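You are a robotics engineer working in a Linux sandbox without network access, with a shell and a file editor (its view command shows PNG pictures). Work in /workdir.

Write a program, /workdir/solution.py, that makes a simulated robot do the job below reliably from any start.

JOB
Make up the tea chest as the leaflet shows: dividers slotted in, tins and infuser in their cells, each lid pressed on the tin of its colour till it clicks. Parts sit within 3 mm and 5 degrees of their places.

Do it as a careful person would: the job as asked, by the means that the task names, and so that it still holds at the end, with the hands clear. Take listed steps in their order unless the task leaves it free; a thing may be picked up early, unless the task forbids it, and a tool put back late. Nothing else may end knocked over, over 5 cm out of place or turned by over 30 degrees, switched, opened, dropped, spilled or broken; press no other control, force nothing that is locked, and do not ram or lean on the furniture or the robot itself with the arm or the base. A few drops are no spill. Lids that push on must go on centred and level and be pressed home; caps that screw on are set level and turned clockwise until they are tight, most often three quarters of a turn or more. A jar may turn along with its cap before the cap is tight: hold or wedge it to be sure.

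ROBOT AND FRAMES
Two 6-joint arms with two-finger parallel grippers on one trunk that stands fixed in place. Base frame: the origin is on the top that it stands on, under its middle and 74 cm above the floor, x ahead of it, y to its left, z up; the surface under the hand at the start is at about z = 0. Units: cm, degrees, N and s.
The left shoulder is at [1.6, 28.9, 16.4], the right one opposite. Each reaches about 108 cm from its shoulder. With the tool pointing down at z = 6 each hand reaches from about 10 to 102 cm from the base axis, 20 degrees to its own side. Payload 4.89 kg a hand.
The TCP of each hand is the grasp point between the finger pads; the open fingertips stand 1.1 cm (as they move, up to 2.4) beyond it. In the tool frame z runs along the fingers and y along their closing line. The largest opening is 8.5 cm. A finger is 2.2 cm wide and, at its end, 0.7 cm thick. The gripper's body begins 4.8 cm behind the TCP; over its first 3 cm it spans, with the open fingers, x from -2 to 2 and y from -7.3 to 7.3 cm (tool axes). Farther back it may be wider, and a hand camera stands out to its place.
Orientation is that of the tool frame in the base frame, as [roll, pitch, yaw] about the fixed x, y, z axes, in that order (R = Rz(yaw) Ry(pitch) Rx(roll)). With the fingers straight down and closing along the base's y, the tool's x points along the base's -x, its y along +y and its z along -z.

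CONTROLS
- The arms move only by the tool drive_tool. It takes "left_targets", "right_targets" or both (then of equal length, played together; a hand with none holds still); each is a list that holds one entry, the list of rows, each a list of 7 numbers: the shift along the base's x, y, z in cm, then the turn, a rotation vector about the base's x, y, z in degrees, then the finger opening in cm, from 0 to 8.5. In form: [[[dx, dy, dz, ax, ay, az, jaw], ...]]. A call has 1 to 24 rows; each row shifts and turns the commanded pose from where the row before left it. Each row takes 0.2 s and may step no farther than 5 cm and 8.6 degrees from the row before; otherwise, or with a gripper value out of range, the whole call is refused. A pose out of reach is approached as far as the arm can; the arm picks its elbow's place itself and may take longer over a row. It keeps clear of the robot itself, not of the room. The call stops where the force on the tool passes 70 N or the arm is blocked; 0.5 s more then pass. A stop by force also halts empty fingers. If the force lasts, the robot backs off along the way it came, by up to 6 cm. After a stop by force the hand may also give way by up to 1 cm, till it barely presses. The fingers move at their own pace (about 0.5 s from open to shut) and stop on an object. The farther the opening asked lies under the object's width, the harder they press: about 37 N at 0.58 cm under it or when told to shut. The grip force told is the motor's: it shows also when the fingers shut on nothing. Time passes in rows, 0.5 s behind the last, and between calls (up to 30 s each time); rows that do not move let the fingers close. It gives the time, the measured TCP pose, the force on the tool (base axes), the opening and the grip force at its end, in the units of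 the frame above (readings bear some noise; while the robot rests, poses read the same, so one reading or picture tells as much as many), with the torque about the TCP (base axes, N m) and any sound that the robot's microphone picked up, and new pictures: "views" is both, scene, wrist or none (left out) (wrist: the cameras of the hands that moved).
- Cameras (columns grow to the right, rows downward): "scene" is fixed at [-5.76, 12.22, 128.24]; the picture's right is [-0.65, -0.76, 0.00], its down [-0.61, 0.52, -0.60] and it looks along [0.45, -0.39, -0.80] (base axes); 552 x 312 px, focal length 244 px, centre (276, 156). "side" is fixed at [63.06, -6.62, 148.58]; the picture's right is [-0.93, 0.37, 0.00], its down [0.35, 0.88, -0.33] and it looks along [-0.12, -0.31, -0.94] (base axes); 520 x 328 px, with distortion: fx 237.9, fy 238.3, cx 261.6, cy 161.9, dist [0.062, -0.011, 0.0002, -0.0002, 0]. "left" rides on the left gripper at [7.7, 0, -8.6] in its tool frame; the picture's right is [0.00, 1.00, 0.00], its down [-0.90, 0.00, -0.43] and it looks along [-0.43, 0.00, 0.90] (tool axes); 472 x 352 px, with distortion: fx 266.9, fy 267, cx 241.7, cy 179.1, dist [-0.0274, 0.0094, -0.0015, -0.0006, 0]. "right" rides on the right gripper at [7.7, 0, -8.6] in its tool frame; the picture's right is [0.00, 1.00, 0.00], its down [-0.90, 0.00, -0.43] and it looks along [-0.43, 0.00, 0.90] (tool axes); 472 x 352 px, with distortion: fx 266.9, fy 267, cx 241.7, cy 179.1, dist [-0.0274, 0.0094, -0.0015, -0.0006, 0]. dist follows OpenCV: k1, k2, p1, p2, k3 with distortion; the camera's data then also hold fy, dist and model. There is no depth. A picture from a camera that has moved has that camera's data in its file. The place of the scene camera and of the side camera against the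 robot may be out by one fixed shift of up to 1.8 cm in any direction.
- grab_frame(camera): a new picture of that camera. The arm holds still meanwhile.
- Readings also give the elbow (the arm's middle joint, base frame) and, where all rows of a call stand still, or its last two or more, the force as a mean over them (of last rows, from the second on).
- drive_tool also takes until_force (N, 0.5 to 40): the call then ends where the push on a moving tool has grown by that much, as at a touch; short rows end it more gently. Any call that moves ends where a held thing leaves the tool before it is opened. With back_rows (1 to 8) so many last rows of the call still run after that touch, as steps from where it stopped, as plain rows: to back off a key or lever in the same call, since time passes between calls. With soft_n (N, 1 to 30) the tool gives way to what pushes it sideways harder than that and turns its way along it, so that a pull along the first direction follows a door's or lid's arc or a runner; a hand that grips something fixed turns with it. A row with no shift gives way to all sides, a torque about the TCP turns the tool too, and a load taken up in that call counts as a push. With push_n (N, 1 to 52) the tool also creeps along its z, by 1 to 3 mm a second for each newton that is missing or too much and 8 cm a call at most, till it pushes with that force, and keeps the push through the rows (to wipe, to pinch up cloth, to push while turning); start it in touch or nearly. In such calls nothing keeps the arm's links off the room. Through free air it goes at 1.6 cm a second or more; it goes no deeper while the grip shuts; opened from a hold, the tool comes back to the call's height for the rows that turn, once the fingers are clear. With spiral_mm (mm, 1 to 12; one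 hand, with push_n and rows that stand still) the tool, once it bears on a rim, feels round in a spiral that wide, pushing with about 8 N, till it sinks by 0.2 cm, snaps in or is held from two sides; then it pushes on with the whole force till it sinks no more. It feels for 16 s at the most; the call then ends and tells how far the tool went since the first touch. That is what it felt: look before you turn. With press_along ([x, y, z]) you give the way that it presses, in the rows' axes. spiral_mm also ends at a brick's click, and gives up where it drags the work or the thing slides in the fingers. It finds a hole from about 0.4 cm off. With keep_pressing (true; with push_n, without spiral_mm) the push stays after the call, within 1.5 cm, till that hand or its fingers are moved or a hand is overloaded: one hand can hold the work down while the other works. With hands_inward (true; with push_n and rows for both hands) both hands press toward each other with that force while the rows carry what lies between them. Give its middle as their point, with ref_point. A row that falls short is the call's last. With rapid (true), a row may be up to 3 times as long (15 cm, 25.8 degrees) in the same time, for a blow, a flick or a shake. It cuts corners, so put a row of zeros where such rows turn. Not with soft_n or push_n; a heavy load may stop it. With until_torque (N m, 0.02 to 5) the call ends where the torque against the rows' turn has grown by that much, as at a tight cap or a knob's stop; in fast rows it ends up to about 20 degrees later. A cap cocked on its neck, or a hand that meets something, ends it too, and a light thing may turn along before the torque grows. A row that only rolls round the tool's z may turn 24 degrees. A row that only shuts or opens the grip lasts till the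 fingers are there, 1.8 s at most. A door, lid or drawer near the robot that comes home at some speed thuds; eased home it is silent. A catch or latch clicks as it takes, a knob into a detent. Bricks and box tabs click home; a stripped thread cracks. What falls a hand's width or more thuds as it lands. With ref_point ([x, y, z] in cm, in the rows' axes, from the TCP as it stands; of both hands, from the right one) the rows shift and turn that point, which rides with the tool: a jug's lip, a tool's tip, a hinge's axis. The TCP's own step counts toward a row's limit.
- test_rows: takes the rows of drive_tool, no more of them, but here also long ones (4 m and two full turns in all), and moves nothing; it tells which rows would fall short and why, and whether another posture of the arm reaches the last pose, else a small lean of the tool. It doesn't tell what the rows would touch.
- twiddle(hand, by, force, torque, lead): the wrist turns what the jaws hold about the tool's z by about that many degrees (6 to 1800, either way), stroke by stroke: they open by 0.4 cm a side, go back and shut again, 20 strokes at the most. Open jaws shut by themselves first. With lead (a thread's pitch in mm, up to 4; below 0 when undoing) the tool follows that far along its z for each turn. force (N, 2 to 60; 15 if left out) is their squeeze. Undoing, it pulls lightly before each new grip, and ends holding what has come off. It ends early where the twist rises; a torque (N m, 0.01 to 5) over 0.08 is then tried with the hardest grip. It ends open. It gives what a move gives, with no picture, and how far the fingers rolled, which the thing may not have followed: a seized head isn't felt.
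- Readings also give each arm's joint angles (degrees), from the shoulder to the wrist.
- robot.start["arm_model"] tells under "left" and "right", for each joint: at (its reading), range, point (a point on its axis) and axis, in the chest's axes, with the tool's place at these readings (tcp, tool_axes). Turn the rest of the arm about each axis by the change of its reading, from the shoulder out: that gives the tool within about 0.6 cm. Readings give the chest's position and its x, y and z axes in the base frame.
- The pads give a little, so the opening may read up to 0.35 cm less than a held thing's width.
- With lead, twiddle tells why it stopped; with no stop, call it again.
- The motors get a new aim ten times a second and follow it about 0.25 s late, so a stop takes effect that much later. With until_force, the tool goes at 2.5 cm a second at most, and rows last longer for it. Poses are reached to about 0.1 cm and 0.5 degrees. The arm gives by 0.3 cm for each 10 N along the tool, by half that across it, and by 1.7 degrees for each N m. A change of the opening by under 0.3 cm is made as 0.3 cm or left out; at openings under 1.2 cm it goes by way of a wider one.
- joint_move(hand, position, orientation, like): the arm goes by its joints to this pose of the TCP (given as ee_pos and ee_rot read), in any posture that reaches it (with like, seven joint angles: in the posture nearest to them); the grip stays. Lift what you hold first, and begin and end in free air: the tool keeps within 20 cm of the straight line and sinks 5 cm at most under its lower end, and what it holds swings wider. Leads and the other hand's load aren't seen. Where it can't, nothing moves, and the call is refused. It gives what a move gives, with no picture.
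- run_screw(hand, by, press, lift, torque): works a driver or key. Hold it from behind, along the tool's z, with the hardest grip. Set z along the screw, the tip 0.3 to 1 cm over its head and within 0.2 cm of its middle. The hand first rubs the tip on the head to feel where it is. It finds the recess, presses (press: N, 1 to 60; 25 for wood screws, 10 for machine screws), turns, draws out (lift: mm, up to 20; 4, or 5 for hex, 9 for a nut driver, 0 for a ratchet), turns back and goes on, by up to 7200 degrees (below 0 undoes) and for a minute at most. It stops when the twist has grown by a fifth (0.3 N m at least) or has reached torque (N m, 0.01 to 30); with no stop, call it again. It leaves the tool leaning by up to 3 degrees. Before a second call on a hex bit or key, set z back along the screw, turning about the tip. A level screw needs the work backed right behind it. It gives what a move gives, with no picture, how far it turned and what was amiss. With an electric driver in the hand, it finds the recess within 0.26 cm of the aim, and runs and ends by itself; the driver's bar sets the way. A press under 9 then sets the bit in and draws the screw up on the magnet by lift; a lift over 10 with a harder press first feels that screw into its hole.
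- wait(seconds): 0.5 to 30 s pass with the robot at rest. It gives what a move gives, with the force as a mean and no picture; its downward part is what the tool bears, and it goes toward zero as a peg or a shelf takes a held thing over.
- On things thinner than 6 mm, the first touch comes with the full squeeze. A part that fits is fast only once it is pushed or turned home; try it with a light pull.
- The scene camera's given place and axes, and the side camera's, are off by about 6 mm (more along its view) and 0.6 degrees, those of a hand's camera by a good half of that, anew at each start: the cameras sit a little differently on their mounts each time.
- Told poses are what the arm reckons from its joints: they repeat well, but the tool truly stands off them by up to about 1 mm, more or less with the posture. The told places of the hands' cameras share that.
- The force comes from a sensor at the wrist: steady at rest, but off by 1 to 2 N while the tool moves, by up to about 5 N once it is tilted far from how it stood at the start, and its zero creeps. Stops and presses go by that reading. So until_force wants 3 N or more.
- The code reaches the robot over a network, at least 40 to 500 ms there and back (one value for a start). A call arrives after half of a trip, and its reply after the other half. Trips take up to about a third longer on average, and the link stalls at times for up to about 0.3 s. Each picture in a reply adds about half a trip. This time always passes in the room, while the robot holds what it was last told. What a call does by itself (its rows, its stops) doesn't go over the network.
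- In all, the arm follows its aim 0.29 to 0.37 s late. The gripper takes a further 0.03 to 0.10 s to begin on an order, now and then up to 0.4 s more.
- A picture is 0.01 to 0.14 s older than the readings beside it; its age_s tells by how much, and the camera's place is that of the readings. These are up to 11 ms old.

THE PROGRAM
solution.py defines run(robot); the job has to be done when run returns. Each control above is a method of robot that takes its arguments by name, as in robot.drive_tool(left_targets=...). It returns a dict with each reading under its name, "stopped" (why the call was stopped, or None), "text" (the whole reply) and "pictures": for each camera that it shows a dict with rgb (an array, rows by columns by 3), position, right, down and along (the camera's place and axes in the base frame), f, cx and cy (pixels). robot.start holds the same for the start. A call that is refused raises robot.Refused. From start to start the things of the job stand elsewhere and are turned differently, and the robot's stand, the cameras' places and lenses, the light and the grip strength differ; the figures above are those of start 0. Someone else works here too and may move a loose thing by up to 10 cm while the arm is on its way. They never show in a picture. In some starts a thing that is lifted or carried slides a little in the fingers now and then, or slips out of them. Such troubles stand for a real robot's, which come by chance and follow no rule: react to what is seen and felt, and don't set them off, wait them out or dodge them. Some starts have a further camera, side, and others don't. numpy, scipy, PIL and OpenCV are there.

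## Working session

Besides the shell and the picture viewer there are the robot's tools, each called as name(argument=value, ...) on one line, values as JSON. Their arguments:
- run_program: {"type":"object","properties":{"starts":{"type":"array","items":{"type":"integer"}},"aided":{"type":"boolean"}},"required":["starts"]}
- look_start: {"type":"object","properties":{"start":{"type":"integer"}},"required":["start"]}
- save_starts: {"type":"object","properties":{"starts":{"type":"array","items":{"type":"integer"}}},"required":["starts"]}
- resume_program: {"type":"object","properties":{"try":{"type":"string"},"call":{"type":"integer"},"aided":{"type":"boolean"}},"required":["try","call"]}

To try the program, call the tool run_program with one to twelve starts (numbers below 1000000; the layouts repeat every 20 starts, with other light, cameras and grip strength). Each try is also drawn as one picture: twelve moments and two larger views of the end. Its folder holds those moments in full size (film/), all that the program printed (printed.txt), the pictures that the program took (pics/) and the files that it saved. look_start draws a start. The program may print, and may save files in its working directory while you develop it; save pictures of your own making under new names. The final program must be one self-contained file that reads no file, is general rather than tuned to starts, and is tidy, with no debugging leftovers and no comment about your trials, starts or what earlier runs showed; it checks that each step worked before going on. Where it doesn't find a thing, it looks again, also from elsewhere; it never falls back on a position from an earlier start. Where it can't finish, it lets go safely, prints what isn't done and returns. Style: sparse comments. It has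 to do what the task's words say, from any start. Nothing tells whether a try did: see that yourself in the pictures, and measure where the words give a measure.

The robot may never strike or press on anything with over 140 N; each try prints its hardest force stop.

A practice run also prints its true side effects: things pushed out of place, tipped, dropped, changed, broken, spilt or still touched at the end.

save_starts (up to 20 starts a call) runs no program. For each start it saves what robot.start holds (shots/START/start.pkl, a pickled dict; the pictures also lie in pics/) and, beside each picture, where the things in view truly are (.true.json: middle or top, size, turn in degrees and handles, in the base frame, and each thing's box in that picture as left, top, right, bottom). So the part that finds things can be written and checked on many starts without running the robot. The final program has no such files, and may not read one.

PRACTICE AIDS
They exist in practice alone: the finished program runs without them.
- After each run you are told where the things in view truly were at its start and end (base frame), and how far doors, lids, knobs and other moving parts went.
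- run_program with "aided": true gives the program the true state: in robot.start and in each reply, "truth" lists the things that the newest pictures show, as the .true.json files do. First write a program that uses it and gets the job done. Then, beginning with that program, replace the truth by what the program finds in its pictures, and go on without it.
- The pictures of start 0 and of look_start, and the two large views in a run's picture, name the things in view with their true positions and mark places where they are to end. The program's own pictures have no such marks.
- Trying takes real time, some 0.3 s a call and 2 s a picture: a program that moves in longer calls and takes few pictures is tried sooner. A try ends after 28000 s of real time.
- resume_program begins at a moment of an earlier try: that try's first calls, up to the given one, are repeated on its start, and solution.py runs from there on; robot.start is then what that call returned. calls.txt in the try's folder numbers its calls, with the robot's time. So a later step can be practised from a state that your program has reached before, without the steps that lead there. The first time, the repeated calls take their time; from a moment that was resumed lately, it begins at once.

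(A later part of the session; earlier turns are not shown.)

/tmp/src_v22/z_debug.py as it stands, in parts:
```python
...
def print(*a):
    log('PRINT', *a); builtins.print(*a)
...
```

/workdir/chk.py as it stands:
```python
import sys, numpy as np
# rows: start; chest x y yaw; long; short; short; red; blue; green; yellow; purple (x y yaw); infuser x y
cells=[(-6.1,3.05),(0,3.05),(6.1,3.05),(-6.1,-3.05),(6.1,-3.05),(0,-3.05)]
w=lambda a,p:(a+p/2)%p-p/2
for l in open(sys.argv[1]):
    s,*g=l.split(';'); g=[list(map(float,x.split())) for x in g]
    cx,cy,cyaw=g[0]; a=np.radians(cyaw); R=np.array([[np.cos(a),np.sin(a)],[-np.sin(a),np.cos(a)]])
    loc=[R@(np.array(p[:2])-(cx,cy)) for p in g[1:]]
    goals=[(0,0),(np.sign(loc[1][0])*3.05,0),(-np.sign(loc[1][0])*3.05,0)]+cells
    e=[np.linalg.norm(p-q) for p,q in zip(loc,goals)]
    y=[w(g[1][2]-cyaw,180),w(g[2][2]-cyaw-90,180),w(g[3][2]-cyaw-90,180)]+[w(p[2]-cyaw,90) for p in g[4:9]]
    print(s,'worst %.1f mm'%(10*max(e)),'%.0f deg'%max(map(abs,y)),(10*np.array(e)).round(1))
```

```bash
cd /workdir && cat runs/041_start67/printed.txt; python chk.py e041.txt
```

```text
long divider: it did not go in
long divider: it slid in the fingers
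long divider: it did not go in
long divider: it did not go in
short divider: it slid in the fingers
red tin: stopped in row 11 (left hand): the held thing left the tool; the commanded pose is now the measured one
The tea chest is made up.
60 worst 1.1 mm 1 deg [0.  0.5 0.5 1.1 1.1 1.1 0.5 1.1 0.5]
61 worst 1.1 mm 0 deg [0.  0.2 1.1 0.4 0.9 0.6 1.1 0.8 0.2]
62 worst 2.1 mm 1 deg [0.  0.4 0.4 1.3 1.3 1.3 2.1 0.2 0.4]
63 worst 1.6 mm 3 deg [0.  0.7 0.7 1.6 0.7 1.1 1.  0.4 0.5]
64 worst 1.3 mm 1 deg [0.  1.  0.6 1.  1.  1.3 0.8 1.  0.6]
65 worst 1.5 mm 2 deg [0.  0.7 0.5 0.8 1.5 1.2 1.2 0.8 0.5]
66 worst 1.7 mm 2 deg [0.  0.7 0.8 1.1 1.7 1.1 1.2 0.9 0.8]
67 worst 1.0 mm 1 deg [0. 0. 1. 1. 1. 0. 0. 1. 1.]
68 worst 1.9 mm 1 deg [0.  0.2 0.2 0.9 1.2 1.2 1.9 0.5 1.2]
69 worst 1.6 mm 2 deg [0.  0.9 0.5 0.8 1.6 0.5 1.2 0.3 0.5]
```

View /workdir/runs/041_start67/film.png

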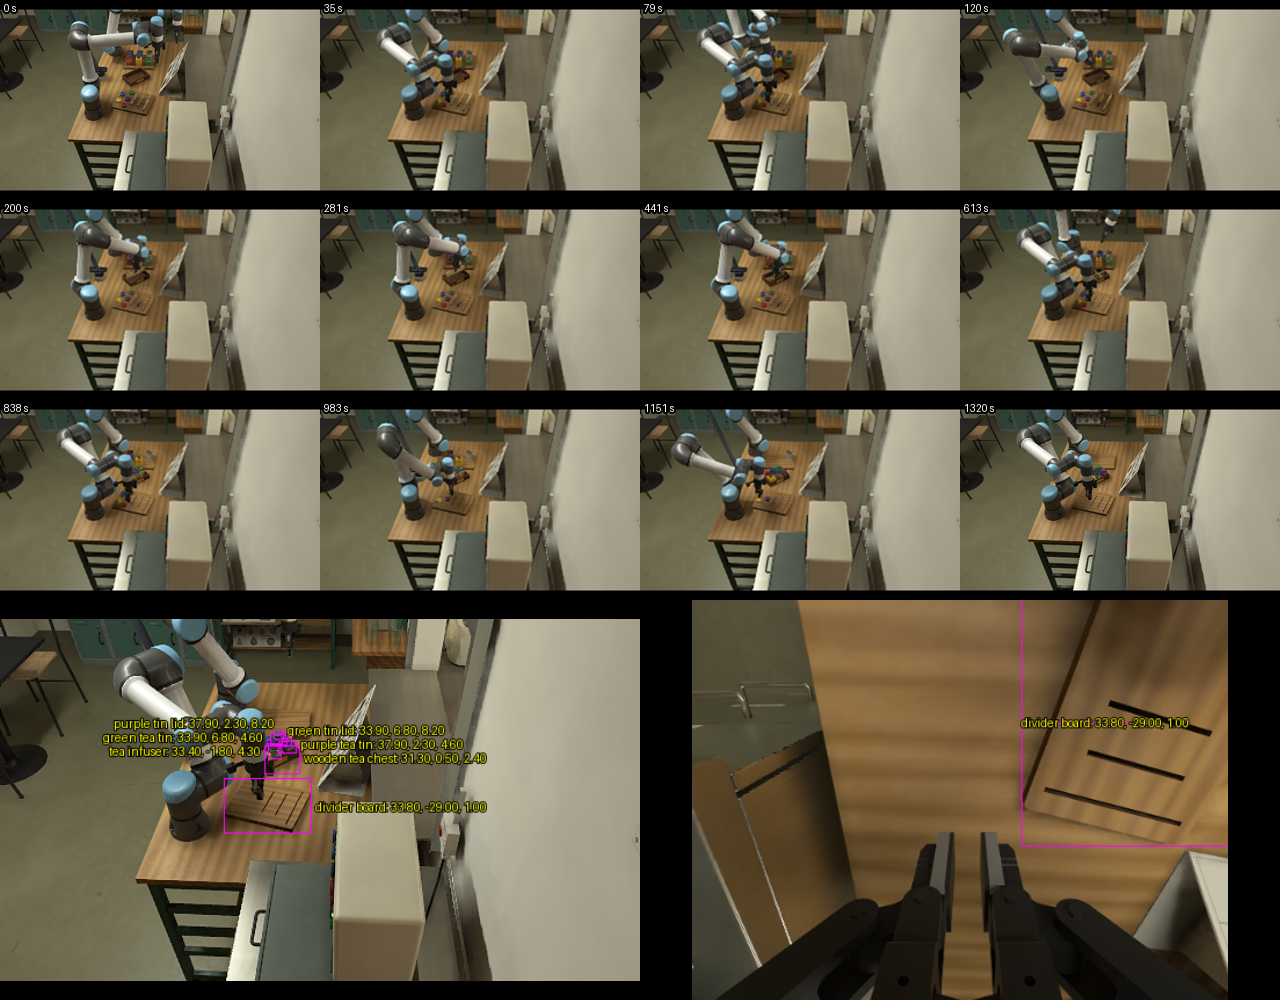

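run_program(starts=[70,71,72,73,74,75,76,77,78,79], aided=false)

```text
start 70: the program ran to its end; ended at 883 s after 454 calls; force stops 0; side effects: none; picture: runs/042_start70/film.png
truly, at the start (base frame, cm): wooden tea chest middle [29.7, -5.5, 2.4], turned 19.0 degrees; long divider middle [44.5, -29.8, 2.8], turned -90.0 degrees; short divider middle [33.5, -29.8, 2.8], turned -90.0 degrees; short divider middle [39.0, -29.8, 2.8], turned -90.0 degrees; red tea tin middle [23.7, 21.4, 5.8], turned -75.0 degrees; blue tea tin middle [29.8, 33.3, 5.8], turned -75.0 degrees; green tea tin middle [41.1, 25.9, 5.8], turned -75.0 degrees; yellow tea tin middle [32.4, 23.6, 5.8], turned -75.0 degrees; purple tea tin middle [21.1, 31.0, 5.8], turned -75.0 degrees; tea infuser middle [38.5, 35.6, 5.5], turned -75.0 degrees; red tin lid middle [28.3, -37.3, 2.8], turned -90.0 degrees; blue tin lid middle [22.4, -25.9, 2.8], turned -90.0 degrees; green tin lid middle [28.4, -22.3, 2.8], turned -90.0 degrees; yellow tin lid middle [22.3, -33.5, 2.8], turned -90.0 degrees; purple tin lid middle [28.3, -29.8, 2.8], turned -90.0 degrees; tea chest leaflet middle [62.4, 10.5, 13.3], turned -85.0 degrees
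truly, at the end (base frame, cm): wooden tea chest middle [29.6, -5.5, 2.4], turned 19.0 degrees; long divider middle [29.6, -5.4, 2.8], turned 19.0 degrees; short divider middle [32.5, -4.4, 2.8], turned 109.0 degrees; short divider middle [26.8, -6.4, 2.8], turned 109.0 degrees; red tea tin middle [23.0, -4.6, 4.6], turned -161.0 degrees; blue tea tin middle [28.5, -2.6, 4.6], turned -71.0 degrees; green tea tin middle [34.3, -0.6, 4.6], turned -71.0 degrees; yellow tea tin middle [24.9, -10.4, 4.6], turned -71.0 degrees; purple tea tin middle [36.4, -6.1, 4.6], turned -72.0 degrees; tea infuser middle [30.7, -8.3, 4.3], turned -116.0 degrees; red tin lid middle [23.0, -4.6, 8.2], turned -11.0 degrees; blue tin lid middle [28.5, -2.6, 8.2], turned -56.0 degrees; green tin lid middle [34.3, -0.6, 8.2], turned -71.0 degrees; yellow tin lid middle [24.9, -10.4, 8.2], turned -56.0 degrees; purple tin lid middle [36.4, -6.1, 8.2], turned -42.0 degrees; divider board middle [33.5, -29.8, 1.0], turned -90.0 degrees
long divider: it did not go in
The tea chest is made up.

start 71: the program ran to its end; ended at 1073 s after 589 calls; force stops 0; side effects: none; picture: runs/042_start71/film.png
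truly, at the start (base frame, cm): wooden tea chest middle [33.4, -8.2, 2.4], turned 173.0 degrees; long divider middle [43.4, -33.8, 2.8], turned -79.0 degrees; short divider middle [32.6, -36.0, 2.8], turned -79.0 degrees; short divider middle [38.0, -34.9, 2.8], turned -79.0 degrees; red tea tin middle [23.3, 13.0, 5.8], turned -80.0 degrees; blue tea tin middle [30.3, 24.4, 5.8], turned -80.0 degrees; green tea tin middle [41.0, 16.2, 5.8], turned -80.0 degrees; yellow tea tin middle [32.1, 14.6, 5.8], turned -80.0 degrees; purple tea tin middle [21.5, 22.8, 5.8], turned -80.0 degrees; red tin lid middle [29.0, -44.3, 2.8], turned -79.0 degrees; blue tin lid middle [20.9, -34.4, 2.8], turned -79.0 degrees; green tin lid middle [26.1, -29.6, 2.8], turned -79.0 degrees; yellow tin lid middle [22.4, -41.9, 2.8], turned -79.0 degrees; purple tin lid middle [27.5, -37.0, 2.8], turned -79.0 degrees; tea chest leaflet middle [58.9, 4.3, 13.3], turned -88.0 degrees; tea tin board middle [31.2, 19.5, 1.0], turned -80.0 degrees
truly, at the end (base frame, cm): wooden tea chest middle [33.4, -8.2, 2.4], turned 173.0 degrees; long divider middle [33.4, -8.1, 2.8], turned -7.0 degrees; short divider middle [30.4, -7.8, 2.8], turned 83.0 degrees; short divider middle [36.4, -8.6, 2.8], turned 83.0 degrees; red tea tin middle [39.1, -11.9, 4.6], turned -7.0 degrees; blue tea tin middle [33.1, -11.3, 4.6], turned -99.0 degrees; green tea tin middle [26.8, -10.4, 4.6], turned -97.0 degrees; yellow tea tin middle [39.8, -5.8, 4.6], turned 175.0 degrees; purple tea tin middle [27.6, -4.3, 4.6], turned 174.0 degrees; tea infuser middle [33.7, -5.2, 4.3], turned 142.0 degrees; red tin lid middle [39.1, -11.9, 8.2], turned -11.0 degrees; blue tin lid middle [33.1, -11.3, 8.2], turned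 -73.0 degrees; green tin lid middle [26.8, -10.4, 8.2], turned -41.0 degrees; yellow tin lid middle [39.8, -5.8, 8.2], turned -7.0 degrees; purple tin lid middle [27.6, -4.3, 8.2], turned -6.0 degrees; divider board middle [32.6, -36.0, 1.0], turned -79.0 degrees
short divider: it slid in the fingers
yellow tin: it slid in the fingers
yellow tin: it slid in the fingers
yellow lid: the grip is amiss
purple lid: stopped in row 7 (right hand): the held thing left the tool; the commanded pose is now the measured one
The tea chest is made up.

start 72: the program ran to its end; ended at 913 s after 457 calls; force stops 0; side effects: none; picture: runs/042_start72/film.png
truly, at the start (base frame, cm): wooden tea chest middle [32.1, -16.3, 2.4], turned -163.0 degrees; long divider middle [42.7, -38.9, 2.8], turned -82.0 degrees; short divider middle [31.8, -40.5, 2.8], turned -82.0 degrees; short divider middle [37.2, -39.7, 2.8], turned -82.0 degrees; red tea tin middle [24.6, 11.8, 5.8], turned -77.0 degrees; blue tea tin middle [31.2, 23.5, 5.8], turned -77.0 degrees; green tea tin middle [42.2, 15.8, 5.8], turned -77.0 degrees; yellow tea tin middle [33.4, 13.8, 5.8], turned -77.0 degrees; purple tea tin middle [22.4, 21.5, 5.8], turned -77.0 degrees; tea infuser middle [39.9, 25.5, 5.5], turned -77.0 degrees; red tin lid middle [27.7, -48.6, 2.8], turned -82.0 degrees; blue tin lid middle [20.1, -38.3, 2.8], turned -82.0 degrees; green tin lid middle [25.5, -33.8, 2.8], turned -82.0 degrees; yellow tin lid middle [21.3, -45.9, 2.8], turned -82.0 degrees; purple tin lid middle [26.6, -41.2, 2.8], turned -82.0 degrees; tea chest leaflet middle [61.0, -20.7, 13.3], turned -87.0 degrees
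truly, at the end (base frame, cm): wooden tea chest middle [32.1, -16.3, 2.4], turned -163.0 degrees; long divider middle [32.1, -16.3, 2.8], turned 16.0 degrees; short divider middle [29.2, -17.1, 2.8], turned 107.0 degrees; short divider middle [35.0, -15.5, 2.8], turned 107.0 degrees; red tea tin middle [38.8, -17.5, 4.6], turned -73.0 degrees; blue tea tin middle [32.9, -19.3, 4.6], turned -73.0 degrees; green tea tin middle [27.2, -20.9, 4.6], turned 106.0 degrees; yellow tea tin middle [37.0, -11.6, 4.6], turned -164.0 degrees; purple tea tin middle [25.4, -15.2, 4.6], turned -164.0 degrees; tea infuser middle [31.2, -13.4, 4.3], turned -105.0 degrees; red tin lid middle [38.8, -17.5, 8.2], turned -5.0 degrees; blue tin lid middle [32.9, -19.3, 8.2], turned -65.0 degrees; green tin lid middle [27.2, -20.9, 8.2], turned -65.0 degrees; yellow tin lid middle [37.0, -11.6, 8.2], turned -35.0 degrees; purple tin lid middle [25.4, -15.2, 8.2], turned -20.0 degrees; divider board middle [31.8, -40.5, 1.0], turned -82.0 degrees
truly, parts that move: till rolls drawer slides from 0 (shut) to 420 (open) mm: 0 at the start, 0 to 0 on the way, 0 at the end
The tea chest is made up.

start 73: the program ran to its end; ended at 875 s after 434 calls; force stops 0; side effects: none; picture: runs/042_start73/film.png
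truly, at the start (base frame, cm): wooden tea chest middle [31.9, -3.7, 2.4], turned 25.0 degrees; long divider middle [46.3, -28.5, 2.8], turned -93.0 degrees; short divider middle [35.3, -27.9, 2.8], turned -93.0 degrees; short divider middle [40.8, -28.2, 2.8], turned -93.0 degrees; red tea tin middle [21.6, 22.0, 5.8], turned -107.0 degrees; blue tea tin middle [33.2, 28.9, 5.8], turned -107.0 degrees; green tea tin middle [38.8, 16.6, 5.8], turned -107.0 degrees; yellow tea tin middle [30.2, 19.3, 5.8], turned -107.0 degrees; purple tea tin middle [24.6, 31.6, 5.8], turned -107.0 degrees; tea infuser middle [41.8, 26.2, 5.5], turned -107.0 degrees; red tin lid middle [29.7, -35.1, 2.8], turned -93.0 degrees; blue tin lid middle [24.4, -23.4, 2.8], turned -93.0 degrees; green tin lid middle [30.6, -20.1, 2.8], turned -93.0 degrees; yellow tin lid middle [23.9, -31.0, 2.8], turned -93.0 degrees; purple tin lid middle [30.1, -27.6, 2.8], turned -93.0 degrees; tea chest leaflet middle [64.7, 7.6, 13.3], turned -96.0 degrees
truly, at the end (base frame, cm): wooden tea chest middle [31.9, -3.7, 2.4], turned 25.0 degrees; long divider middle [31.9, -3.7, 2.8], turned -155.0 degrees; short divider middle [29.1, -5.0, 2.8], turned -65.0 degrees; short divider middle [34.7, -2.4, 2.8], turned -65.0 degrees; red tea tin middle [25.1, -3.5, 4.6], turned -155.0 degrees; blue tea tin middle [30.7, -0.9, 4.6], turned -64.0 degrees; green tea tin middle [36.2, 1.6, 4.6], turned -65.0 degrees; yellow tea tin middle [27.6, -9.0, 4.6], turned -156.0 degrees; purple tea tin middle [38.8, -3.9, 4.6], turned -155.0 degrees; tea infuser middle [33.2, -6.5, 4.3], turned -126.0 degrees; red tin lid middle [25.1, -3.5, 8.2], turned -39.0 degrees; blue tin lid middle [30.7, -0.9, 8.2],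 turned -68.0 degrees; green tin lid middle [36.2, 1.6, 8.2], turned -69.0 degrees; yellow tin lid middle [27.6, -9.0, 8.2], turned -50.0 degrees; purple tin lid middle [38.8, -3.9, 8.2], turned -39.0 degrees; divider board middle [35.3, -27.9, 1.0], turned -93.0 degrees
yellow lid: the grip is amiss
The tea chest is made up.

start 74: the program ran to its end; ended at 1155 s after 524 calls; force stops 0; side effects: none; picture: runs/042_start74/film.png
truly, at the start (base frame, cm): wooden tea chest middle [33.6, -8.4, 2.4], turned -172.0 degrees; long divider middle [43.2, -43.6, 2.8], turned -110.0 degrees; short divider middle [32.8, -39.8, 2.8], turned -110.0 degrees; short divider middle [38.0, -41.7, 2.8], turned -110.0 degrees; red tea tin middle [25.5, 14.0, 5.8], turned -94.0 degrees; blue tea tin middle [35.2, 23.3, 5.8], turned -94.0 degrees; green tea tin middle [43.4, 12.7, 5.8], turned -94.0 degrees; yellow tea tin middle [34.5, 13.3, 5.8], turned -94.0 degrees; purple tea tin middle [26.2, 24.0, 5.8], turned -94.0 degrees; tea infuser middle [44.2, 22.6, 5.5], turned -94.0 degrees; red tin lid middle [25.4, -45.1, 2.8], turned -110.0 degrees; blue tin lid middle [23.6, -32.4, 2.8], turned -110.0 degrees; green tin lid middle [30.5, -31.0, 2.8], turned -110.0 degrees; yellow tin lid middle [21.0, -39.6, 2.8], turned -110.0 degrees; purple tin lid middle [27.9, -38.1, 2.8], turned -110.0 degrees; tea chest leaflet middle [65.7, -6.5, 13.3], turned -78.0 degrees
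truly, at the end (base frame, cm): wooden tea chest middle [33.6, -8.4, 2.4], turned -172.0 degrees; long divider middle [33.6, -8.3, 2.8], turned 8.0 degrees; short divider middle [36.7, -7.9, 2.8], turned 98.0 degrees; short divider middle [30.6, -8.7, 2.8], turned 97.0 degrees; red tea tin middle [40.1, -10.5, 4.6], turned -172.0 degrees; blue tea tin middle [34.0, -11.5, 4.6], turned -82.0 degrees; green tea tin middle [28.0, -12.2, 4.6], turned -82.0 degrees; yellow tea tin middle [39.3, -4.5, 4.6], turned -173.0 degrees; purple tea tin middle [27.1, -6.1, 4.6], turned -173.0 degrees; tea infuser middle [33.2, -5.4, 4.3], turned -113.0 degrees; red tin lid middle [40.1, -10.5, 8.2], turned -73.0 degrees; blue tin lid middle [34.0, -11.5, 8.2], turned -101.0 degrees; green tin lid middle [28.0, -12.2, 8.2], turned -72.0 degrees; yellow tin lid middle [39.3, -4.5, 8.2], turned -89.0 degrees; purple tin lid middle [27.1, -6.1, 8.2], turned -42.0 degrees; divider board middle [32.8, -39.8, 1.0], turned -110.0 degrees
long divider: it slid in the fingers
short divider: stopped in row 6 (right hand): the held thing left the tool; the commanded pose is now the measured one
short divider: it slid in the fingers
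purple lid: it slid in the fingers
The tea chest is made up.

start 75: the program ran to its end; ended at 845 s after 424 calls; force stops 0; side effects: none; picture: runs/042_start75/film.png
truly, at the start (base frame, cm): wooden tea chest middle [27.0, -0.5, 2.4], turned -18.0 degrees; long divider middle [37.9, -24.6, 2.8], turned -82.0 degrees; short divider middle [27.0, -26.1, 2.8], turned -82.0 degrees; short divider middle [32.5, -25.3, 2.8], turned -82.0 degrees; red tea tin middle [18.3, 23.4, 5.8], turned -101.0 degrees; blue tea tin middle [29.1, 31.5, 5.8], turned -101.0 degrees; green tea tin middle [36.0, 20.0, 5.8], turned -101.0 degrees; yellow tea tin middle [27.2, 21.7, 5.8], turned -101.0 degrees; purple tea tin middle [20.2, 33.3, 5.8], turned -101.0 degrees; tea infuser middle [37.9, 29.8, 5.5], turned -101.0 degrees; red tin lid middle [22.9, -34.3, 2.8], turned -82.0 degrees; blue tin lid middle [15.4, -23.9, 2.8], turned -82.0 degrees; green tin lid middle [20.8, -19.4, 2.8], turned -82.0 degrees; yellow tin lid middle [16.5, -31.4, 2.8], turned -82.0 degrees; purple tin lid middle [21.9, -26.8, 2.8], turned -82.0 degrees; tea chest leaflet middle [55.8, 1.3, 13.3], turned -90.0 degrees
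truly, at the end (base frame, cm): wooden tea chest middle [27.0, -0.5, 2.4], turned -18.0 degrees; long divider middle [27.0, -0.5, 2.8], turned -18.0 degrees; short divider middle [29.9, -1.5, 2.8], turned 72.0 degrees; short divider middle [24.1, 0.5, 2.8], turned 72.0 degrees; red tea tin middle [22.2, 4.3, 4.6], turned -108.0 degrees; blue tea tin middle [28.0, 2.5, 4.6], turned -108.0 degrees; green tea tin middle [33.8, 0.5, 4.6], turned -109.0 degrees; yellow tea tin middle [20.3, -1.4, 4.6], turned 163.0 degrees; purple tea tin middle [32.0, -5.2, 4.6], turned 162.0 degrees; tea infuser middle [26.1, -3.4, 4.3], turned -79.0 degrees; red tin lid middle [22.2, 4.3, 8.2], turned -55.0 degrees; blue tin lid middle [28.0, 2.5, 8.2], turned -90.0 degrees; green tin lid middle [33.8, 0.5, 8.2], turned -71.0 degrees; yellow tin lid middle [20.3, -1.4, 8.2], turned -54.0 degrees; purple tin lid middle [32.0, -5.2, 8.2], turned -40.0 degrees; tea tin board middle [28.1, 26.6, 1.0], turned -101.0 degrees
The tea chest is made up.

start 76: the program ran to its end; ended at 916 s after 446 calls; force stops 0; side effects: none; picture: runs/042_start76/film.png
truly, at the start (base frame, cm): wooden tea chest middle [29.9, -0.9, 2.4], turned -16.0 degrees; long divider middle [45.7, -26.4, 2.8], turned -93.0 degrees; short divider middle [34.7, -25.9, 2.8], turned -93.0 degrees; short divider middle [40.2, -26.2, 2.8], turned -93.0 degrees; red tea tin middle [24.8, 21.0, 5.8], turned -92.0 degrees; blue tea tin middle [34.1, 30.7, 5.8], turned -92.0 degrees; green tea tin middle [42.8, 20.5, 5.8], turned -92.0 degrees; yellow tea tin middle [33.8, 20.7, 5.8], turned -92.0 degrees; purple tea tin middle [25.1, 31.0, 5.8], turned -92.0 degrees; tea infuser middle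 [43.1, 30.5, 5.5], turned -92.0 degrees; red tin lid middle [29.2, -33.1, 2.8], turned -93.0 degrees; blue tin lid middle [23.7, -21.6, 2.8], turned -93.0 degrees; green tin lid middle [29.9, -18.1, 2.8], turned -93.0 degrees; yellow tin lid middle [23.3, -29.1, 2.8], turned -93.0 degrees; purple tin lid middle [29.5, -25.6, 2.8], turned -93.0 degrees; tea chest leaflet middle [62.4, -10.0, 13.3], turned -89.0 degrees
truly, at the end (base frame, cm): wooden tea chest middle [29.9, -0.8, 2.4], turned -16.0 degrees; long divider middle [29.9, -0.8, 2.8], turned 164.0 degrees; short divider middle [26.9, 0.1, 2.8], turned -106.0 degrees; short divider middle [32.8, -1.7, 2.8], turned -106.0 degrees; red tea tin middle [24.8, 3.8, 4.6], turned -106.0 degrees; blue tea tin middle [30.7, 2.1, 4.6], turned -106.0 degrees; green tea tin middle [36.5, 0.4, 4.6], turned -107.0 degrees; yellow tea tin middle [23.1, -2.0, 4.6], turned 164.0 degrees; purple tea tin middle [34.9, -5.4, 4.6], turned 73.0 degrees; tea infuser middle [29.0, -3.9, 4.3], turned -153.0 degrees; red tin lid middle [24.8, 3.8, 8.2], turned -19.0 degrees; blue tin lid middle [30.7, 2.1, 8.2], turned -64.0 degrees; green tin lid middle [36.5, 0.4, 8.2], turned -64.0 degrees; yellow tin lid middle [23.1, -2.0, 8.2], turned -49.0 degrees; purple tin lid middle [34.9, -5.4, 8.2], turned -65.0 degrees; divider board middle [34.7, -25.9, 1.0], turned -93.0 degrees
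long divider: it did not go in
long divider: it did not go in
The tea chest is made up.

start 77: the program ran to its end; ended at 863 s after 423 calls; force stops 0; side effects: none; picture: runs/042_start77/film.png
truly, at the start (base frame, cm): wooden tea chest middle [32.7, -3.0, 2.4], turned -6.0 degrees; long divider middle [43.9, -29.9, 2.8], turned -87.0 degrees; short divider middle [32.9, -30.5, 2.8], turned -87.0 degrees; short divider middle [38.4, -30.2, 2.8], turned -87.0 degrees; red tea tin middle [22.0, 19.3, 5.8], turned -99.0 degrees; blue tea tin middle [32.5, 27.8, 5.8], turned -99.0 degrees; green tea tin middle [39.8, 16.5, 5.8], turned -99.0 degrees; yellow tea tin middle [30.9, 17.9, 5.8], turned -99.0 degrees; purple tea tin middle [23.6, 29.2, 5.8], turned -99.0 degrees; tea infuser middle [41.4, 26.4, 5.5], turned -99.0 degrees; red tin lid middle [28.1, -38.3, 2.8], turned -87.0 degrees; blue tin lid middle [21.5, -27.3, 2.8], turned -87.0 degrees; green tin lid middle [27.3, -23.3, 2.8], turned -87.0 degrees; yellow tin lid middle [21.9, -34.9, 2.8], turned -87.0 degrees; purple tin lid middle [27.7, -30.8, 2.8], turned -87.0 degrees; tea chest leaflet middle [65.8, -5.3, 13.3], turned -83.0 degrees
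truly, at the end (base frame, cm): wooden tea chest middle [32.7, -3.0, 2.4], turned -6.0 degrees; long divider middle [32.7, -3.0, 2.8], turned -7.0 degrees; short divider middle [29.6, -2.7, 2.8], turned 84.0 degrees; short divider middle [35.7, -3.4, 2.8], turned 84.0 degrees; red tea tin middle [26.9, 0.7, 4.6], turned -97.0 degrees; blue tea tin middle [33.0, 0.0, 4.6], turned -97.0 degrees; green tea tin middle [39.0, -0.7, 4.6], turned -96.0 degrees; yellow tea tin middle [26.3, -5.4, 4.6], turned 173.0 degrees; purple tea tin middle [38.5, -6.7, 4.6], turned 83.0 degrees; tea infuser middle [32.4, -6.1, 4.3], turned -151.0 degrees; red tin lid middle [26.9, 0.7, 8.2], turned -3.0 degrees; blue tin lid middle [33.0, 0.0, 8.2], turned -63.0 degrees; green tin lid middle [39.0, -0.7, 8.2], turned -63.0 degrees; yellow tin lid middle [26.3, -5.4, 8.2], turned -64.0 degrees; purple tin lid middle [38.5, -6.7, 8.2], turned -64.0 degrees; divider board middle [32.9, -30.5, 1.0], turned -87.0 degrees
The tea chest is made up.

start 78: the program ran to its end; ended at 914 s after 464 calls; force stops 0; side effects: none; picture: runs/042_start78/film.png
truly, at the start (base frame, cm): wooden tea chest middle [34.6, -5.2, 2.4], turned 31.0 degrees; long divider middle [44.0, -30.5, 2.8], turned -91.0 degrees; short divider middle [33.0, -30.4, 2.8], turned -91.0 degrees; short divider middle [38.5, -30.5, 2.8], turned -91.0 degrees; red tea tin middle [25.4, 19.5, 5.8], turned -82.0 degrees; blue tea tin middle [33.0, 30.6, 5.8], turned -82.0 degrees; green tea tin middle [43.2, 21.9, 5.8], turned -82.0 degrees; yellow tea tin middle [34.3, 20.7, 5.8], turned -82.0 degrees; purple tea tin middle [24.1, 29.5, 5.8], turned -82.0 degrees; tea infuser middle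 [41.9, 31.8, 5.5], turned -82.0 degrees; red tin lid middle [27.7, -37.8, 2.8], turned -91.0 degrees; blue tin lid middle [21.8, -26.5, 2.8], turned -91.0 degrees; green tin lid middle [27.9, -22.8, 2.8], turned -91.0 degrees; yellow tin lid middle [21.7, -34.1, 2.8], turned -91.0 degrees; purple tin lid middle [27.8, -30.3, 2.8], turned -91.0 degrees; tea chest leaflet middle [64.6, -10.7, 13.3], turned -87.0 degrees
truly, at the end (base frame, cm): wooden tea chest middle [34.6, -5.2, 2.4], turned 31.0 degrees; long divider middle [34.6, -5.3, 2.8], turned 31.0 degrees; short divider middle [32.0, -6.8, 2.8], turned 121.0 degrees; short divider middle [37.2, -3.6, 2.8], turned 121.0 degrees; red tea tin middle [27.8, -5.8, 4.6], turned -149.0 degrees; blue tea tin middle [33.1, -2.6, 4.6], turned -59.0 degrees; green tea tin middle [38.3, 0.5, 4.6], turned -59.0 degrees; yellow tea tin middle [30.9, -11.0, 4.6], turned -150.0 degrees; purple tea tin middle [41.4, -4.7, 4.6], turned -59.0 degrees; tea infuser middle [36.1, -7.9, 4.3], turned -96.0 degrees; red tin lid middle [27.8, -5.8, 8.2], turned -15.0 degrees; blue tin lid middle [33.1, -2.6, 8.2], turned -45.0 degrees; green tin lid middle [38.3, 0.5, 8.2], turned -80.0 degrees; yellow tin lid middle [30.9, -11.0, 8.2], turned -91.0 degrees; purple tin lid middle [41.4, -4.7, 8.2], turned -30.0 degrees; divider board middle [33.0, -30.4, 1.0], turned -91.0 degrees
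green lid: the grip is amiss
The tea chest is made up.

start 79: the program ran to its end; ended at 836 s after 421 calls; force stops 0; side effects: none; picture: runs/042_start79/film.png
truly, at the start (base frame, cm): wooden tea chest middle [34.8, -2.8, 2.4], turned -158.0 degrees; long divider middle [42.2, -34.2, 2.8], turned -77.0 degrees; short divider middle [31.5, -36.6, 2.8], turned -77.0 degrees; short divider middle [36.8, -35.4, 2.8], turned -77.0 degrees; red tea tin middle [26.0, 18.5, 5.8], turned -90.0 degrees; blue tea tin middle [35.0, 28.5, 5.8], turned -90.0 degrees; green tea tin middle [44.0, 18.5, 5.8], turned -90.0 degrees; yellow tea tin middle [35.0, 18.5, 5.8], turned -90.0 degrees; purple tea tin middle [26.0, 28.5, 5.8], turned -90.0 degrees; tea infuser middle [44.0, 28.5, 5.5], turned -90.0 degrees; red tin lid middle [28.0, -45.1, 2.8], turned -77.0 degrees; blue tin lid middle [19.7, -35.3, 2.8], turned -77.0 degrees; green tin lid middle [24.7, -30.4, 2.8], turned -77.0 degrees; yellow tin lid middle [21.4, -42.8, 2.8], turned -77.0 degrees; purple tin lid middle [26.4, -37.7, 2.8], turned -77.0 degrees; tea chest leaflet middle [63.9, -10.3, 13.3], turned -83.0 degrees
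truly, at the end (base frame, cm): wooden tea chest middle [34.8, -2.8, 2.4], turned -158.0 degrees; long divider middle [34.8, -2.8, 2.8], turned 22.0 degrees; short divider middle [31.9, -3.9, 2.8], turned 112.0 degrees; short divider middle [37.6, -1.6, 2.8], turned 112.0 degrees; red tea tin middle [41.6, -3.3, 4.6], turned -158.0 degrees; blue tea tin middle [35.9, -5.6, 4.6], turned -68.0 degrees; green tea tin middle [30.3, -7.9, 4.6], turned -68.0 degrees; yellow tea tin middle [39.4, 2.3, 4.6], turned -158.0 degrees; purple tea tin middle [28.0, -2.2, 4.6], turned -159.0 degrees; tea infuser middle [33.7, 0.1, 4.3], turned -114.0 degrees; red tin lid middle [41.6, -3.3, 8.2], turned 4.0 degrees; blue tin lid middle [35.9, -5.6, 8.2], turned -71.0 degrees; green tin lid middle [30.3, -7.9, 8.2], turned -41.0 degrees; yellow tin lid middle [39.4, 2.3, 8.2], turned -40.0 degrees; purple tin lid middle [28.0, -2.2, 8.2], turned -42.0 degrees; divider board middle [31.5, -36.6, 1.0], turned -77.0 degrees
The tea chest is made up.
```

```bash
cd /workdir && cat chk.py && head -c 700 e041.txt && cat > chk42.py <<'E'
import numpy as np
D = {
70: [(29.6,-5.5,19),(29.6,-5.4,19),(32.5,-4.4,109),(26.8,-6.4,109),(23.0,-4.6,-161),(28.5,-2.6,-71),(34.3,-0.6,-71),(24.9,-10.4,-71),(36.4,-6.1,-72),(30.7,-8.3,None)],
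71: [(33.4,-8.2,173),(33.4,-8.1,-7),(30.4,-7.8,83),(36.4,-8.6,83),(39.1,-11.9,-7),(33.1,-11.3,-99),(26.8,-10.4,-97),(39.8,-5.8,175),(27.6,-4.3,174),(33.7,-5.2,None)],
72: [(32.1,-16.3,-163),(32.1,-16.3,16),(29.2,-17.1,107),(35.0,-15.5,107),(38.8,-17.5,-73),(32.9,-19.3,-73),(27.2,-20.9,106),(37.0,-11.6,-164),(25.4,-15.2,-164),(31.2,-13.4,None)],
73: [(31.9,-3.7,25),(31.9,-3.7,-155),(29.1,-5.0,-65),(34.7,-2.4,-65),(25.1,-3.5,-155),(30.7,-0.9,-64),(36.2,1.6,-65),(27.6,-9.0,-156),(38.8,-3.9,-155),(33.2,-6.5,None)],
74: [(33.6,-8.4,-172),(33.6,-8.3,8),(36.7,-7.9,98),(30.6,-8.7,97),(40.1,-10.5,-172),(34.0,-11.5,-82),(28.0,-12.2,-82),(39.3,-4.5,-173),(27.1,-6.1,-173),(33.2,-5.4,None)],
75: [(27.0,-0.5,-18),(27.0,-0.5,-18),(29.9,-1.5,72),(24.1,0.5,72),(22.2,4.3,-108),(28.0,2.5,-108),(33.8,0.5,-109),(20.3,-1.4,163),(32.0,-5.2,162),(26.1,-3.4,None)],
76: [(29.9,-0.8,-16),(29.9,-0.8,164),(26.9,0.1,-106),(32.8,-1.7,-106),(24.8,3.8,-106),(30.7,2.1,-106),(36.5,0.4,-107),(23.1,-2.0,164),(34.9,-5.4,73),(29.0,-3.9,None)],
77: [(32.7,-3.0,-6),(32.7,-3.0,-7),(29.6,-2.7,84),(35.7,-3.4,84),(26.9,0.7,-97),(33.0,0.0,-97),(39.0,-0.7,-96),(26.3,-5.4,173),(38.5,-6.7,83),(32.4,-6.1,None)],
78: [(34.6,-5.2,31),(34.6,-5.3,31),(32.0,-6.8,121),(37.2,-3.6,121),(27.8,-5.8,-149),(33.1,-2.6,-59),(38.3,0.5,-59),(30.9,-11.0,-150),(41.4,-4.7,-59),(36.1,-7.9,None)],
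79: [(34.8,-2.8,-158),(34.8,-2.8,22),(31.9,-3.9,112),(37.6,-1.6,112),(41.6,-3.3,-158),(35.9,-5.6,-68),(30.3,-7.9,-68),(39.4,2.3,-158),(28.0,-2.2,-159),(33.7,0.1,None)]}
P=6.1
for s,rows in D.items():
    cx,cy,a=rows[0]; c,sn=np.cos(np.radians(a)),np.sin(np.radians(a))
    out,ang=[],[]
    for i,(x,y,t) in enumerate(rows[1:]):
        u,v=c*(x-cx)+sn*(y-cy),-sn*(x-cx)+c*(y-cy)
        g=[(0,0),(np.sign(u)*P/2,0),(np.sign(u)*P/2,0),(-P,P/2),(0,P/2),(P,P/2),(-P,-P/2),(P,-P/2),(0,-P/2)][i]
        out.append(10*np.hypot(u-g[0],v-g[1]))
        if t is not None: ang.append(abs((t-a+45)%90-45))
    print(s,'worst %.1f mm %d deg'%(max(out),max(ang)),np.round(out,1))
E
python chk42.py; for s in 70 71 73 74 76 78; do echo $s; cat runs/042_start$s/printed.txt; done
```

```text
import sys, numpy as np
# rows: start; chest x y yaw; long; short; short; red; blue; green; yellow; purple (x y yaw); infuser x y
cells=[(-6.1,3.05),(0,3.05),(6.1,3.05),(-6.1,-3.05),(6.1,-3.05),(0,-3.05)]
w=lambda a,p:(a+p/2)%p-p/2
for l in open(sys.argv[1]):
    s,*g=l.split(';'); g=[list(map(float,x.split())) for x in g]
    cx,cy,cyaw=g[0]; a=np.radians(cyaw); R=np.array([[np.cos(a),np.sin(a)],[-np.sin(a),np.cos(a)]])
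    loc=[R@(np.array(p[:2])-(cx,cy)) for p in g[1:]]
    goals=[(0,0),(np.sign(loc[1][0])*3.05,0),(-np.sign(loc[1][0])*3.05,0)]+cells
    e=[np.linalg.norm(p-q) for p,q in zip(loc,goals)]
    y=[w(g[1][2]-cyaw,180),w(g[2][2]-cyaw-90,180),w(g[3][2]-cyaw-90,180)]+[w(p[2]-cyaw,90) for p in g[4:9]]
    print(s,'worst %.1f mm'%(10*max(e)),'%.0f deg'%max(map(abs,y)),(10*np.array(e)).round(1))
60;36.3 -8.1 0;36.3 -8.1 0;33.3 -8.1 90;39.4 -8.1 90;30.3 -5.0 -179;36.4 -5.1 -89;42.5 -5.0 -90;30.2 -11.2 179;42.5 -11.1 -179;36.3 -11.2
61;32.5 -13.4 17;32.5 -13.4 17;35.4 -12.5 107;29.6 -14.4 107;25.8 -12.3 -163;31.7 -10.5 -73;37.5 -8.7 -73;27.6 -18.2 -163;39.3 -14.5 -163;33.4 -16.3
62;33.4 0.5 94;33.4 0.5 93;33.6 -2.5 4;33.2 3.5 4;30.7 -5.7 -177;30.3 0.4 -176;29.9 6.5 -176;36.7 -5.5 -85;36.0 6.8 4;36.4 0.7
63;35.0 0.1 127;35.0 0.1 -53;36.9 -2.3 -143;33.2 2.6 -143;36.4 -6.6 -143;32.5 -1.7 -140;29.0 3.1 -143;41.2 -2.9 -54;33.8 6.8 36;37.4 1.9
64;31.6 0.2 -86;31.6 0.2 -86;31.3 3.2 -176;31.8 -2.9 -176;34.2 6.4 -86;34.7 0.5 -176;35.2 -5.7 -176;28.1 6.0 -86;29.0 -6.2 -85;28.5 0.0
65;32.2 -7.0 70 worst 3.0 mm 1 deg [1.  1.1 1.3 1.6 1.1 0.8 0.8 3.  1.4]
71 worst 1.9 mm 2 deg [1.  0.4 0.4 0.7 1.  1.9 1.2 1.7 0.8]
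72 worst 1.2 mm 1 deg [0.  0.9 0.9 0.7 1.2 1.1 0.4 0.4 0.2]
73 worst 1.0 mm 1 deg [0.  0.4 0.4 0.2 1.  0.7 0.7 0.8 0.4]
74 worst 1.3 mm 1 deg [1.  1.1 1.3 0.8 0.8 0.7 0.9 1.3 0.3]
75 worst 1.7 mm 1 deg [0.  0.6 0.6 0.6 1.1 0.6 1.2 1.7 0.4]
76 worst 1.8 mm 1 deg [0.  0.9 0.7 0.8 0.5 1.2 1.1 0.3 1.8]
77 worst 1.3 mm 1 deg [0.  0.7 0.9 0.6 0.4 1.3 0.2 0.6 0.7]
78 worst 1.1 mm 1 deg [1.  0.3 0.3 0.7 0.7 0.7 0.6 0.3 1.1]
79 worst 0.9 mm 1 deg [0.  0.8 0.6 0.4 0.5 0.2 0.9 0.6 0.8]
70
long divider: it did not go in
The tea chest is made up.
71
short divider: it slid in the fingers
yellow tin: it slid in the fingers
yellow tin: it slid in the fingers
yellow lid: the grip is amiss
purple lid: stopped in row 7 (right hand): the held thing left the tool; the commanded pose is now the measured one
The tea chest is made up.
73
yellow lid: the grip is amiss
The tea chest is made up.
74
long divider: it slid in the fingers
short divider: stopped in row 6 (right hand): the held thing left the tool; the commanded pose is now the measured one
short divider: it slid in the fingers
purple lid: it slid in the fingers
The tea chest is made up.
76
long divider: it did not go in
long divider: it did not go in
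The tea chest is made up.
78
green lid: the grip is amiss
The tea chest is made up.
```

View /workdir/runs/042_start74/film.png

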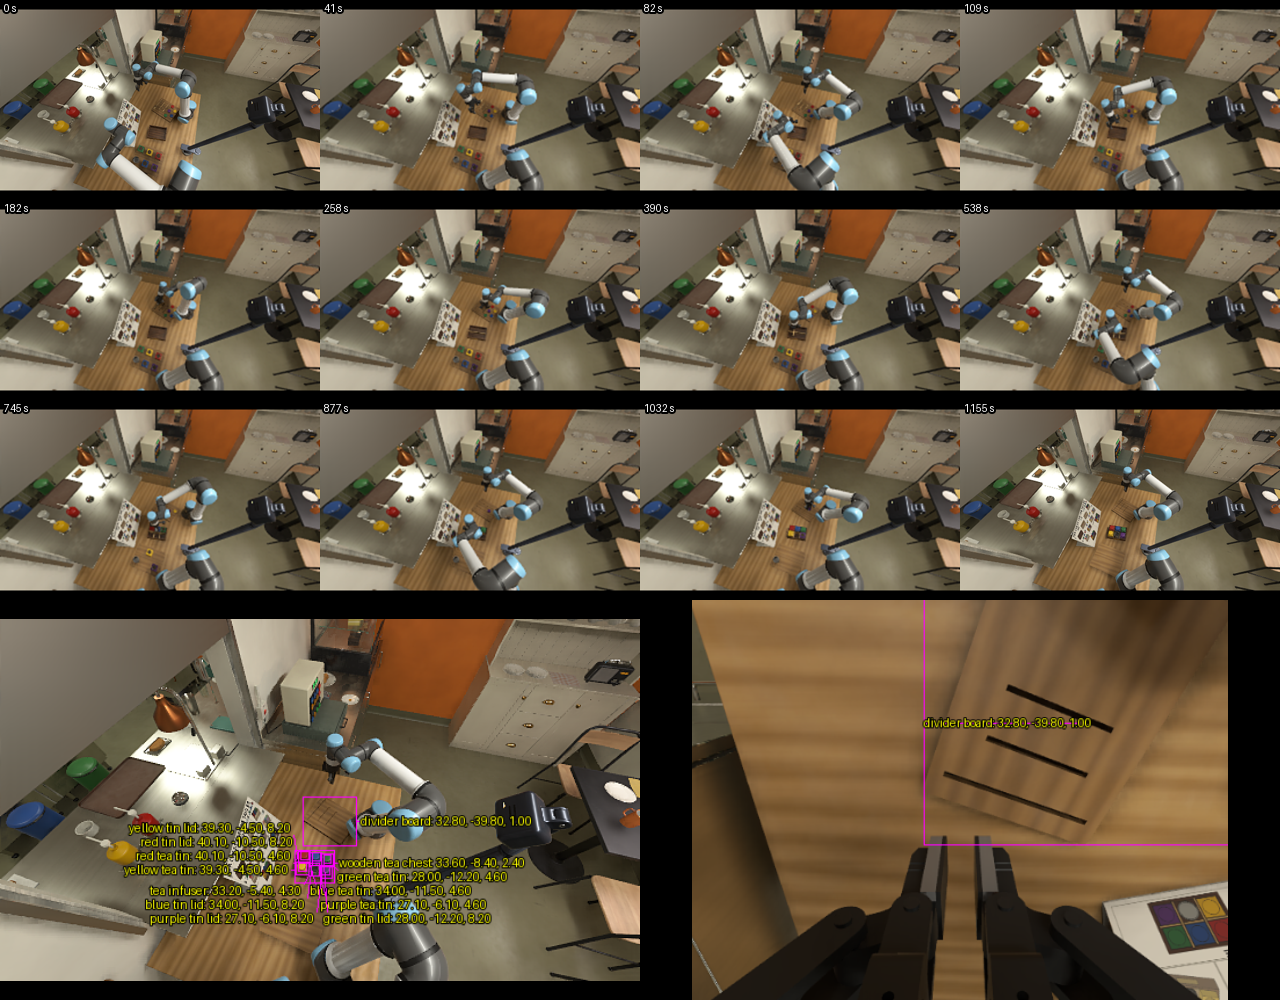

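```bash
cd /workdir && cat show.py mont.py rb.py; ls runs/042_start70/pics | head -8; ls runs/042_start70/pics | wc -l; sed -n 1,3p runs/042_start70/calls.txt | cut -c1-300; ls *.py
```

```text
from dev import *
a=sys.argv; V=loadrun(a[1]); idx=[int(x) for x in a[2].split(',')]
show(V,idx,z=float(a[3]) if len(a)>3 else 2,cols=int(a[4]) if len(a)>4 else 2,fits=len(a)<6)
import sys,glob,cv2,numpy as np,os
d=sys.argv[1]; a,b=int(sys.argv[2]),int(sys.argv[3]); cols=int(sys.argv[4]) if len(sys.argv)>4 else 4
fs=[f for f in sorted(glob.glob(f'runs/{d}/pics/*.png')) if a<=int(os.path.basename(f).split('_')[0])<=b and 'scene' not in f and 'side' not in f]
ims=[]
for f in fs:
    im=cv2.imread(f); cv2.putText(im,os.path.basename(f)[:-4],(3,16),0,0.6,(0,255,255),1); ims.append(im)
while len(ims)%cols: ims.append(ims[0]*0)
cv2.imwrite('v/a.png',np.vstack([np.hstack(ims[i:i+cols]) for i in range(0,len(ims),cols)]))
"""rb.py RUN VIEW 'python statements' : solution.py that restores the beliefs at that view and then runs the statements."""
import sys,pickle,glob,numpy as np
run,idx,body=sys.argv[1],int(sys.argv[2]),sys.argv[3]
o=pickle.load(open(f'runs/{run}/views.pkl','rb'))
mounts={x['arm']:x['mount'].tolist() for x in o}
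world=[(n,T.tolist(),c) for n,T,c in o[idx]['world']]
first=next(x['world'] for x in o if all(w[1] is not None for w in x['world']))
stands=[T.tolist() for n,T,c in first]
st=int(run.split('start')[1])%20
am=pickle.load(open(f'shots/{st}/start.pkl','rb'))['arm_model']
am={k:{'point':[list(map(float,am[k]['point'][0]))]} for k in ('left','right')}
src=''.join(open(f).read() for f in sorted(glob.glob('src/[a-z]_*.py')))
src+=f'''
def _run(robot):
    robot.start = dict(robot.start, arm_model={am})
    job = Job(robot)
    left, right = job.arms
    for a in job.arms:
        a.mount = np.array({mounts}[a.name]); a.jaw = a.width
    named = {{t.name: t for t in job.things + job.arms}}
    for t, (n, T, c), S in zip(job.things, {world}, {stands}):
        t.carrier = named.get(c); t.pose = np.array(T); t.done = c is not None and not t.held; t.origin = t.stand = np.array(S)
    job.front = 48
'''+''.join('    '+l+'\n' for l in body.split('\n'))
open('solution.py','w').write(src)
000_left.json
000_left.png
000_right.json
000_right.png
000_scene.json
000_scene.png
000_side.json
000_side.png
164
1 5.1 s drive_tool
2 9.8 s drive_tool
3 11.9 s drive_tool
chk.py
chk42.py
collect.py
dev.py
dev0.py
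explore1.py
mont.py
rb.py
rb2.py
show.py
show_layouts.py
solution.py
t1.py
t10.py
t11.py
t12.py
t13.py
t14.py
t15.py
t16.py
t17.py
t18.py
t19.py
t2.py
t20.py
t21.py
t22.py
t23.py
t24.py
t25.py
t26.py
t27.py
t28.py
t29.py
t3.py
t30.py
t31.py
t32.py
t33.py
t34.py
t35.py
t36.py
t4.py
t5.py
t6.py
t7.py
t8.py
t9.py
```

```bash
cd /workdir && grep -v test_rows runs/042_start70/calls.txt | sed -n 20,110p | cut -c1-220
```

```text
27 57.4 s drive_tool
29 61.7 s drive_tool
30 62.8 s drive_tool
32 67.6 s drive_tool
33 68.7 s drive_tool
35 73.5 s drive_tool
36 74.6 s drive_tool
38 79.0 s drive_tool
39 80.1 s drive_tool
40 86.0 s drive_tool
41 86.8 s drive_tool
43 91.8 s drive_tool
44 92.9 s drive_tool
46 97.3 s drive_tool
47 98.4 s drive_tool
49 103.2 s drive_tool
50 104.3 s drive_tool
52 109.1 s drive_tool
53 110.2 s drive_tool
55 114.6 s drive_tool
56 115.7 s drive_tool
58 151.3 s drive_tool
59 156.6 s drive_tool
60 157.7 s drive_tool
61 159.7 s drive_tool
62 162.6 s drive_tool
63 164.1 s drive_tool
64 165.2 s drive_tool
65 166.7 s drive_tool
67 172.3 s drive_tool
68 173.4 s drive_tool
69 174.5 s drive_tool
70 176.3 s drive_tool
71 177.2 s drive_tool
72 179.1 s drive_tool
73 181.0 s drive_tool
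74 182.9 s drive_tool
75 184.8 s drive_tool
76 187.1 s drive_tool
77 190.4 s drive_tool
78 191.7 s drive_tool
79 193.6 s drive_tool
81 195.3 s drive_tool
82 196.4 s drive_tool
83 199.4 s drive_tool
84 201.8 s drive_tool
85 205.4 s drive_tool
86 207.1 s drive_tool
87 208.2 s drive_tool
89 211.4 s drive_tool
90 214.1 s drive_tool
91 215.2 s drive_tool
92 217.1 s drive_tool
93 218.0 s drive_tool
94 219.9 s drive_tool
95 221.8 s drive_tool
96 223.7 s drive_tool
97 225.6 s drive_tool
98 227.9 s drive_tool
99 232.6 s drive_tool
100 233.9 s drive_tool
101 235.8 s drive_tool
102 237.1 s drive_tool
104 242.8 s drive_tool
105 243.9 s drive_tool
106 245.9 s drive_tool
107 248.6 s drive_tool
108 250.5 s drive_tool
109 251.6 s drive_tool
110 253.1 s drive_tool
112 258.7 s drive_tool
113 262.6 s drive_tool
114 263.5 s drive_tool
115 264.6 s drive_tool
116 266.5 s drive_tool
117 267.4 s drive_tool
118 269.3 s drive_tool
119 271.2 s drive_tool
120 273.1 s drive_tool
121 274.9 s drive_tool
122 276.9 s drive_tool
123 279.2 s drive_tool
124 283.9 s drive_tool
125 285.2 s drive_tool
126 287.1 s drive_tool
127 288.4 s drive_tool
129 294.1 s drive_tool
130 297.0 s drive_tool
131 298.1 s drive_tool
132 300.1 s drive_tool
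133 303.0 s drive_tool
```

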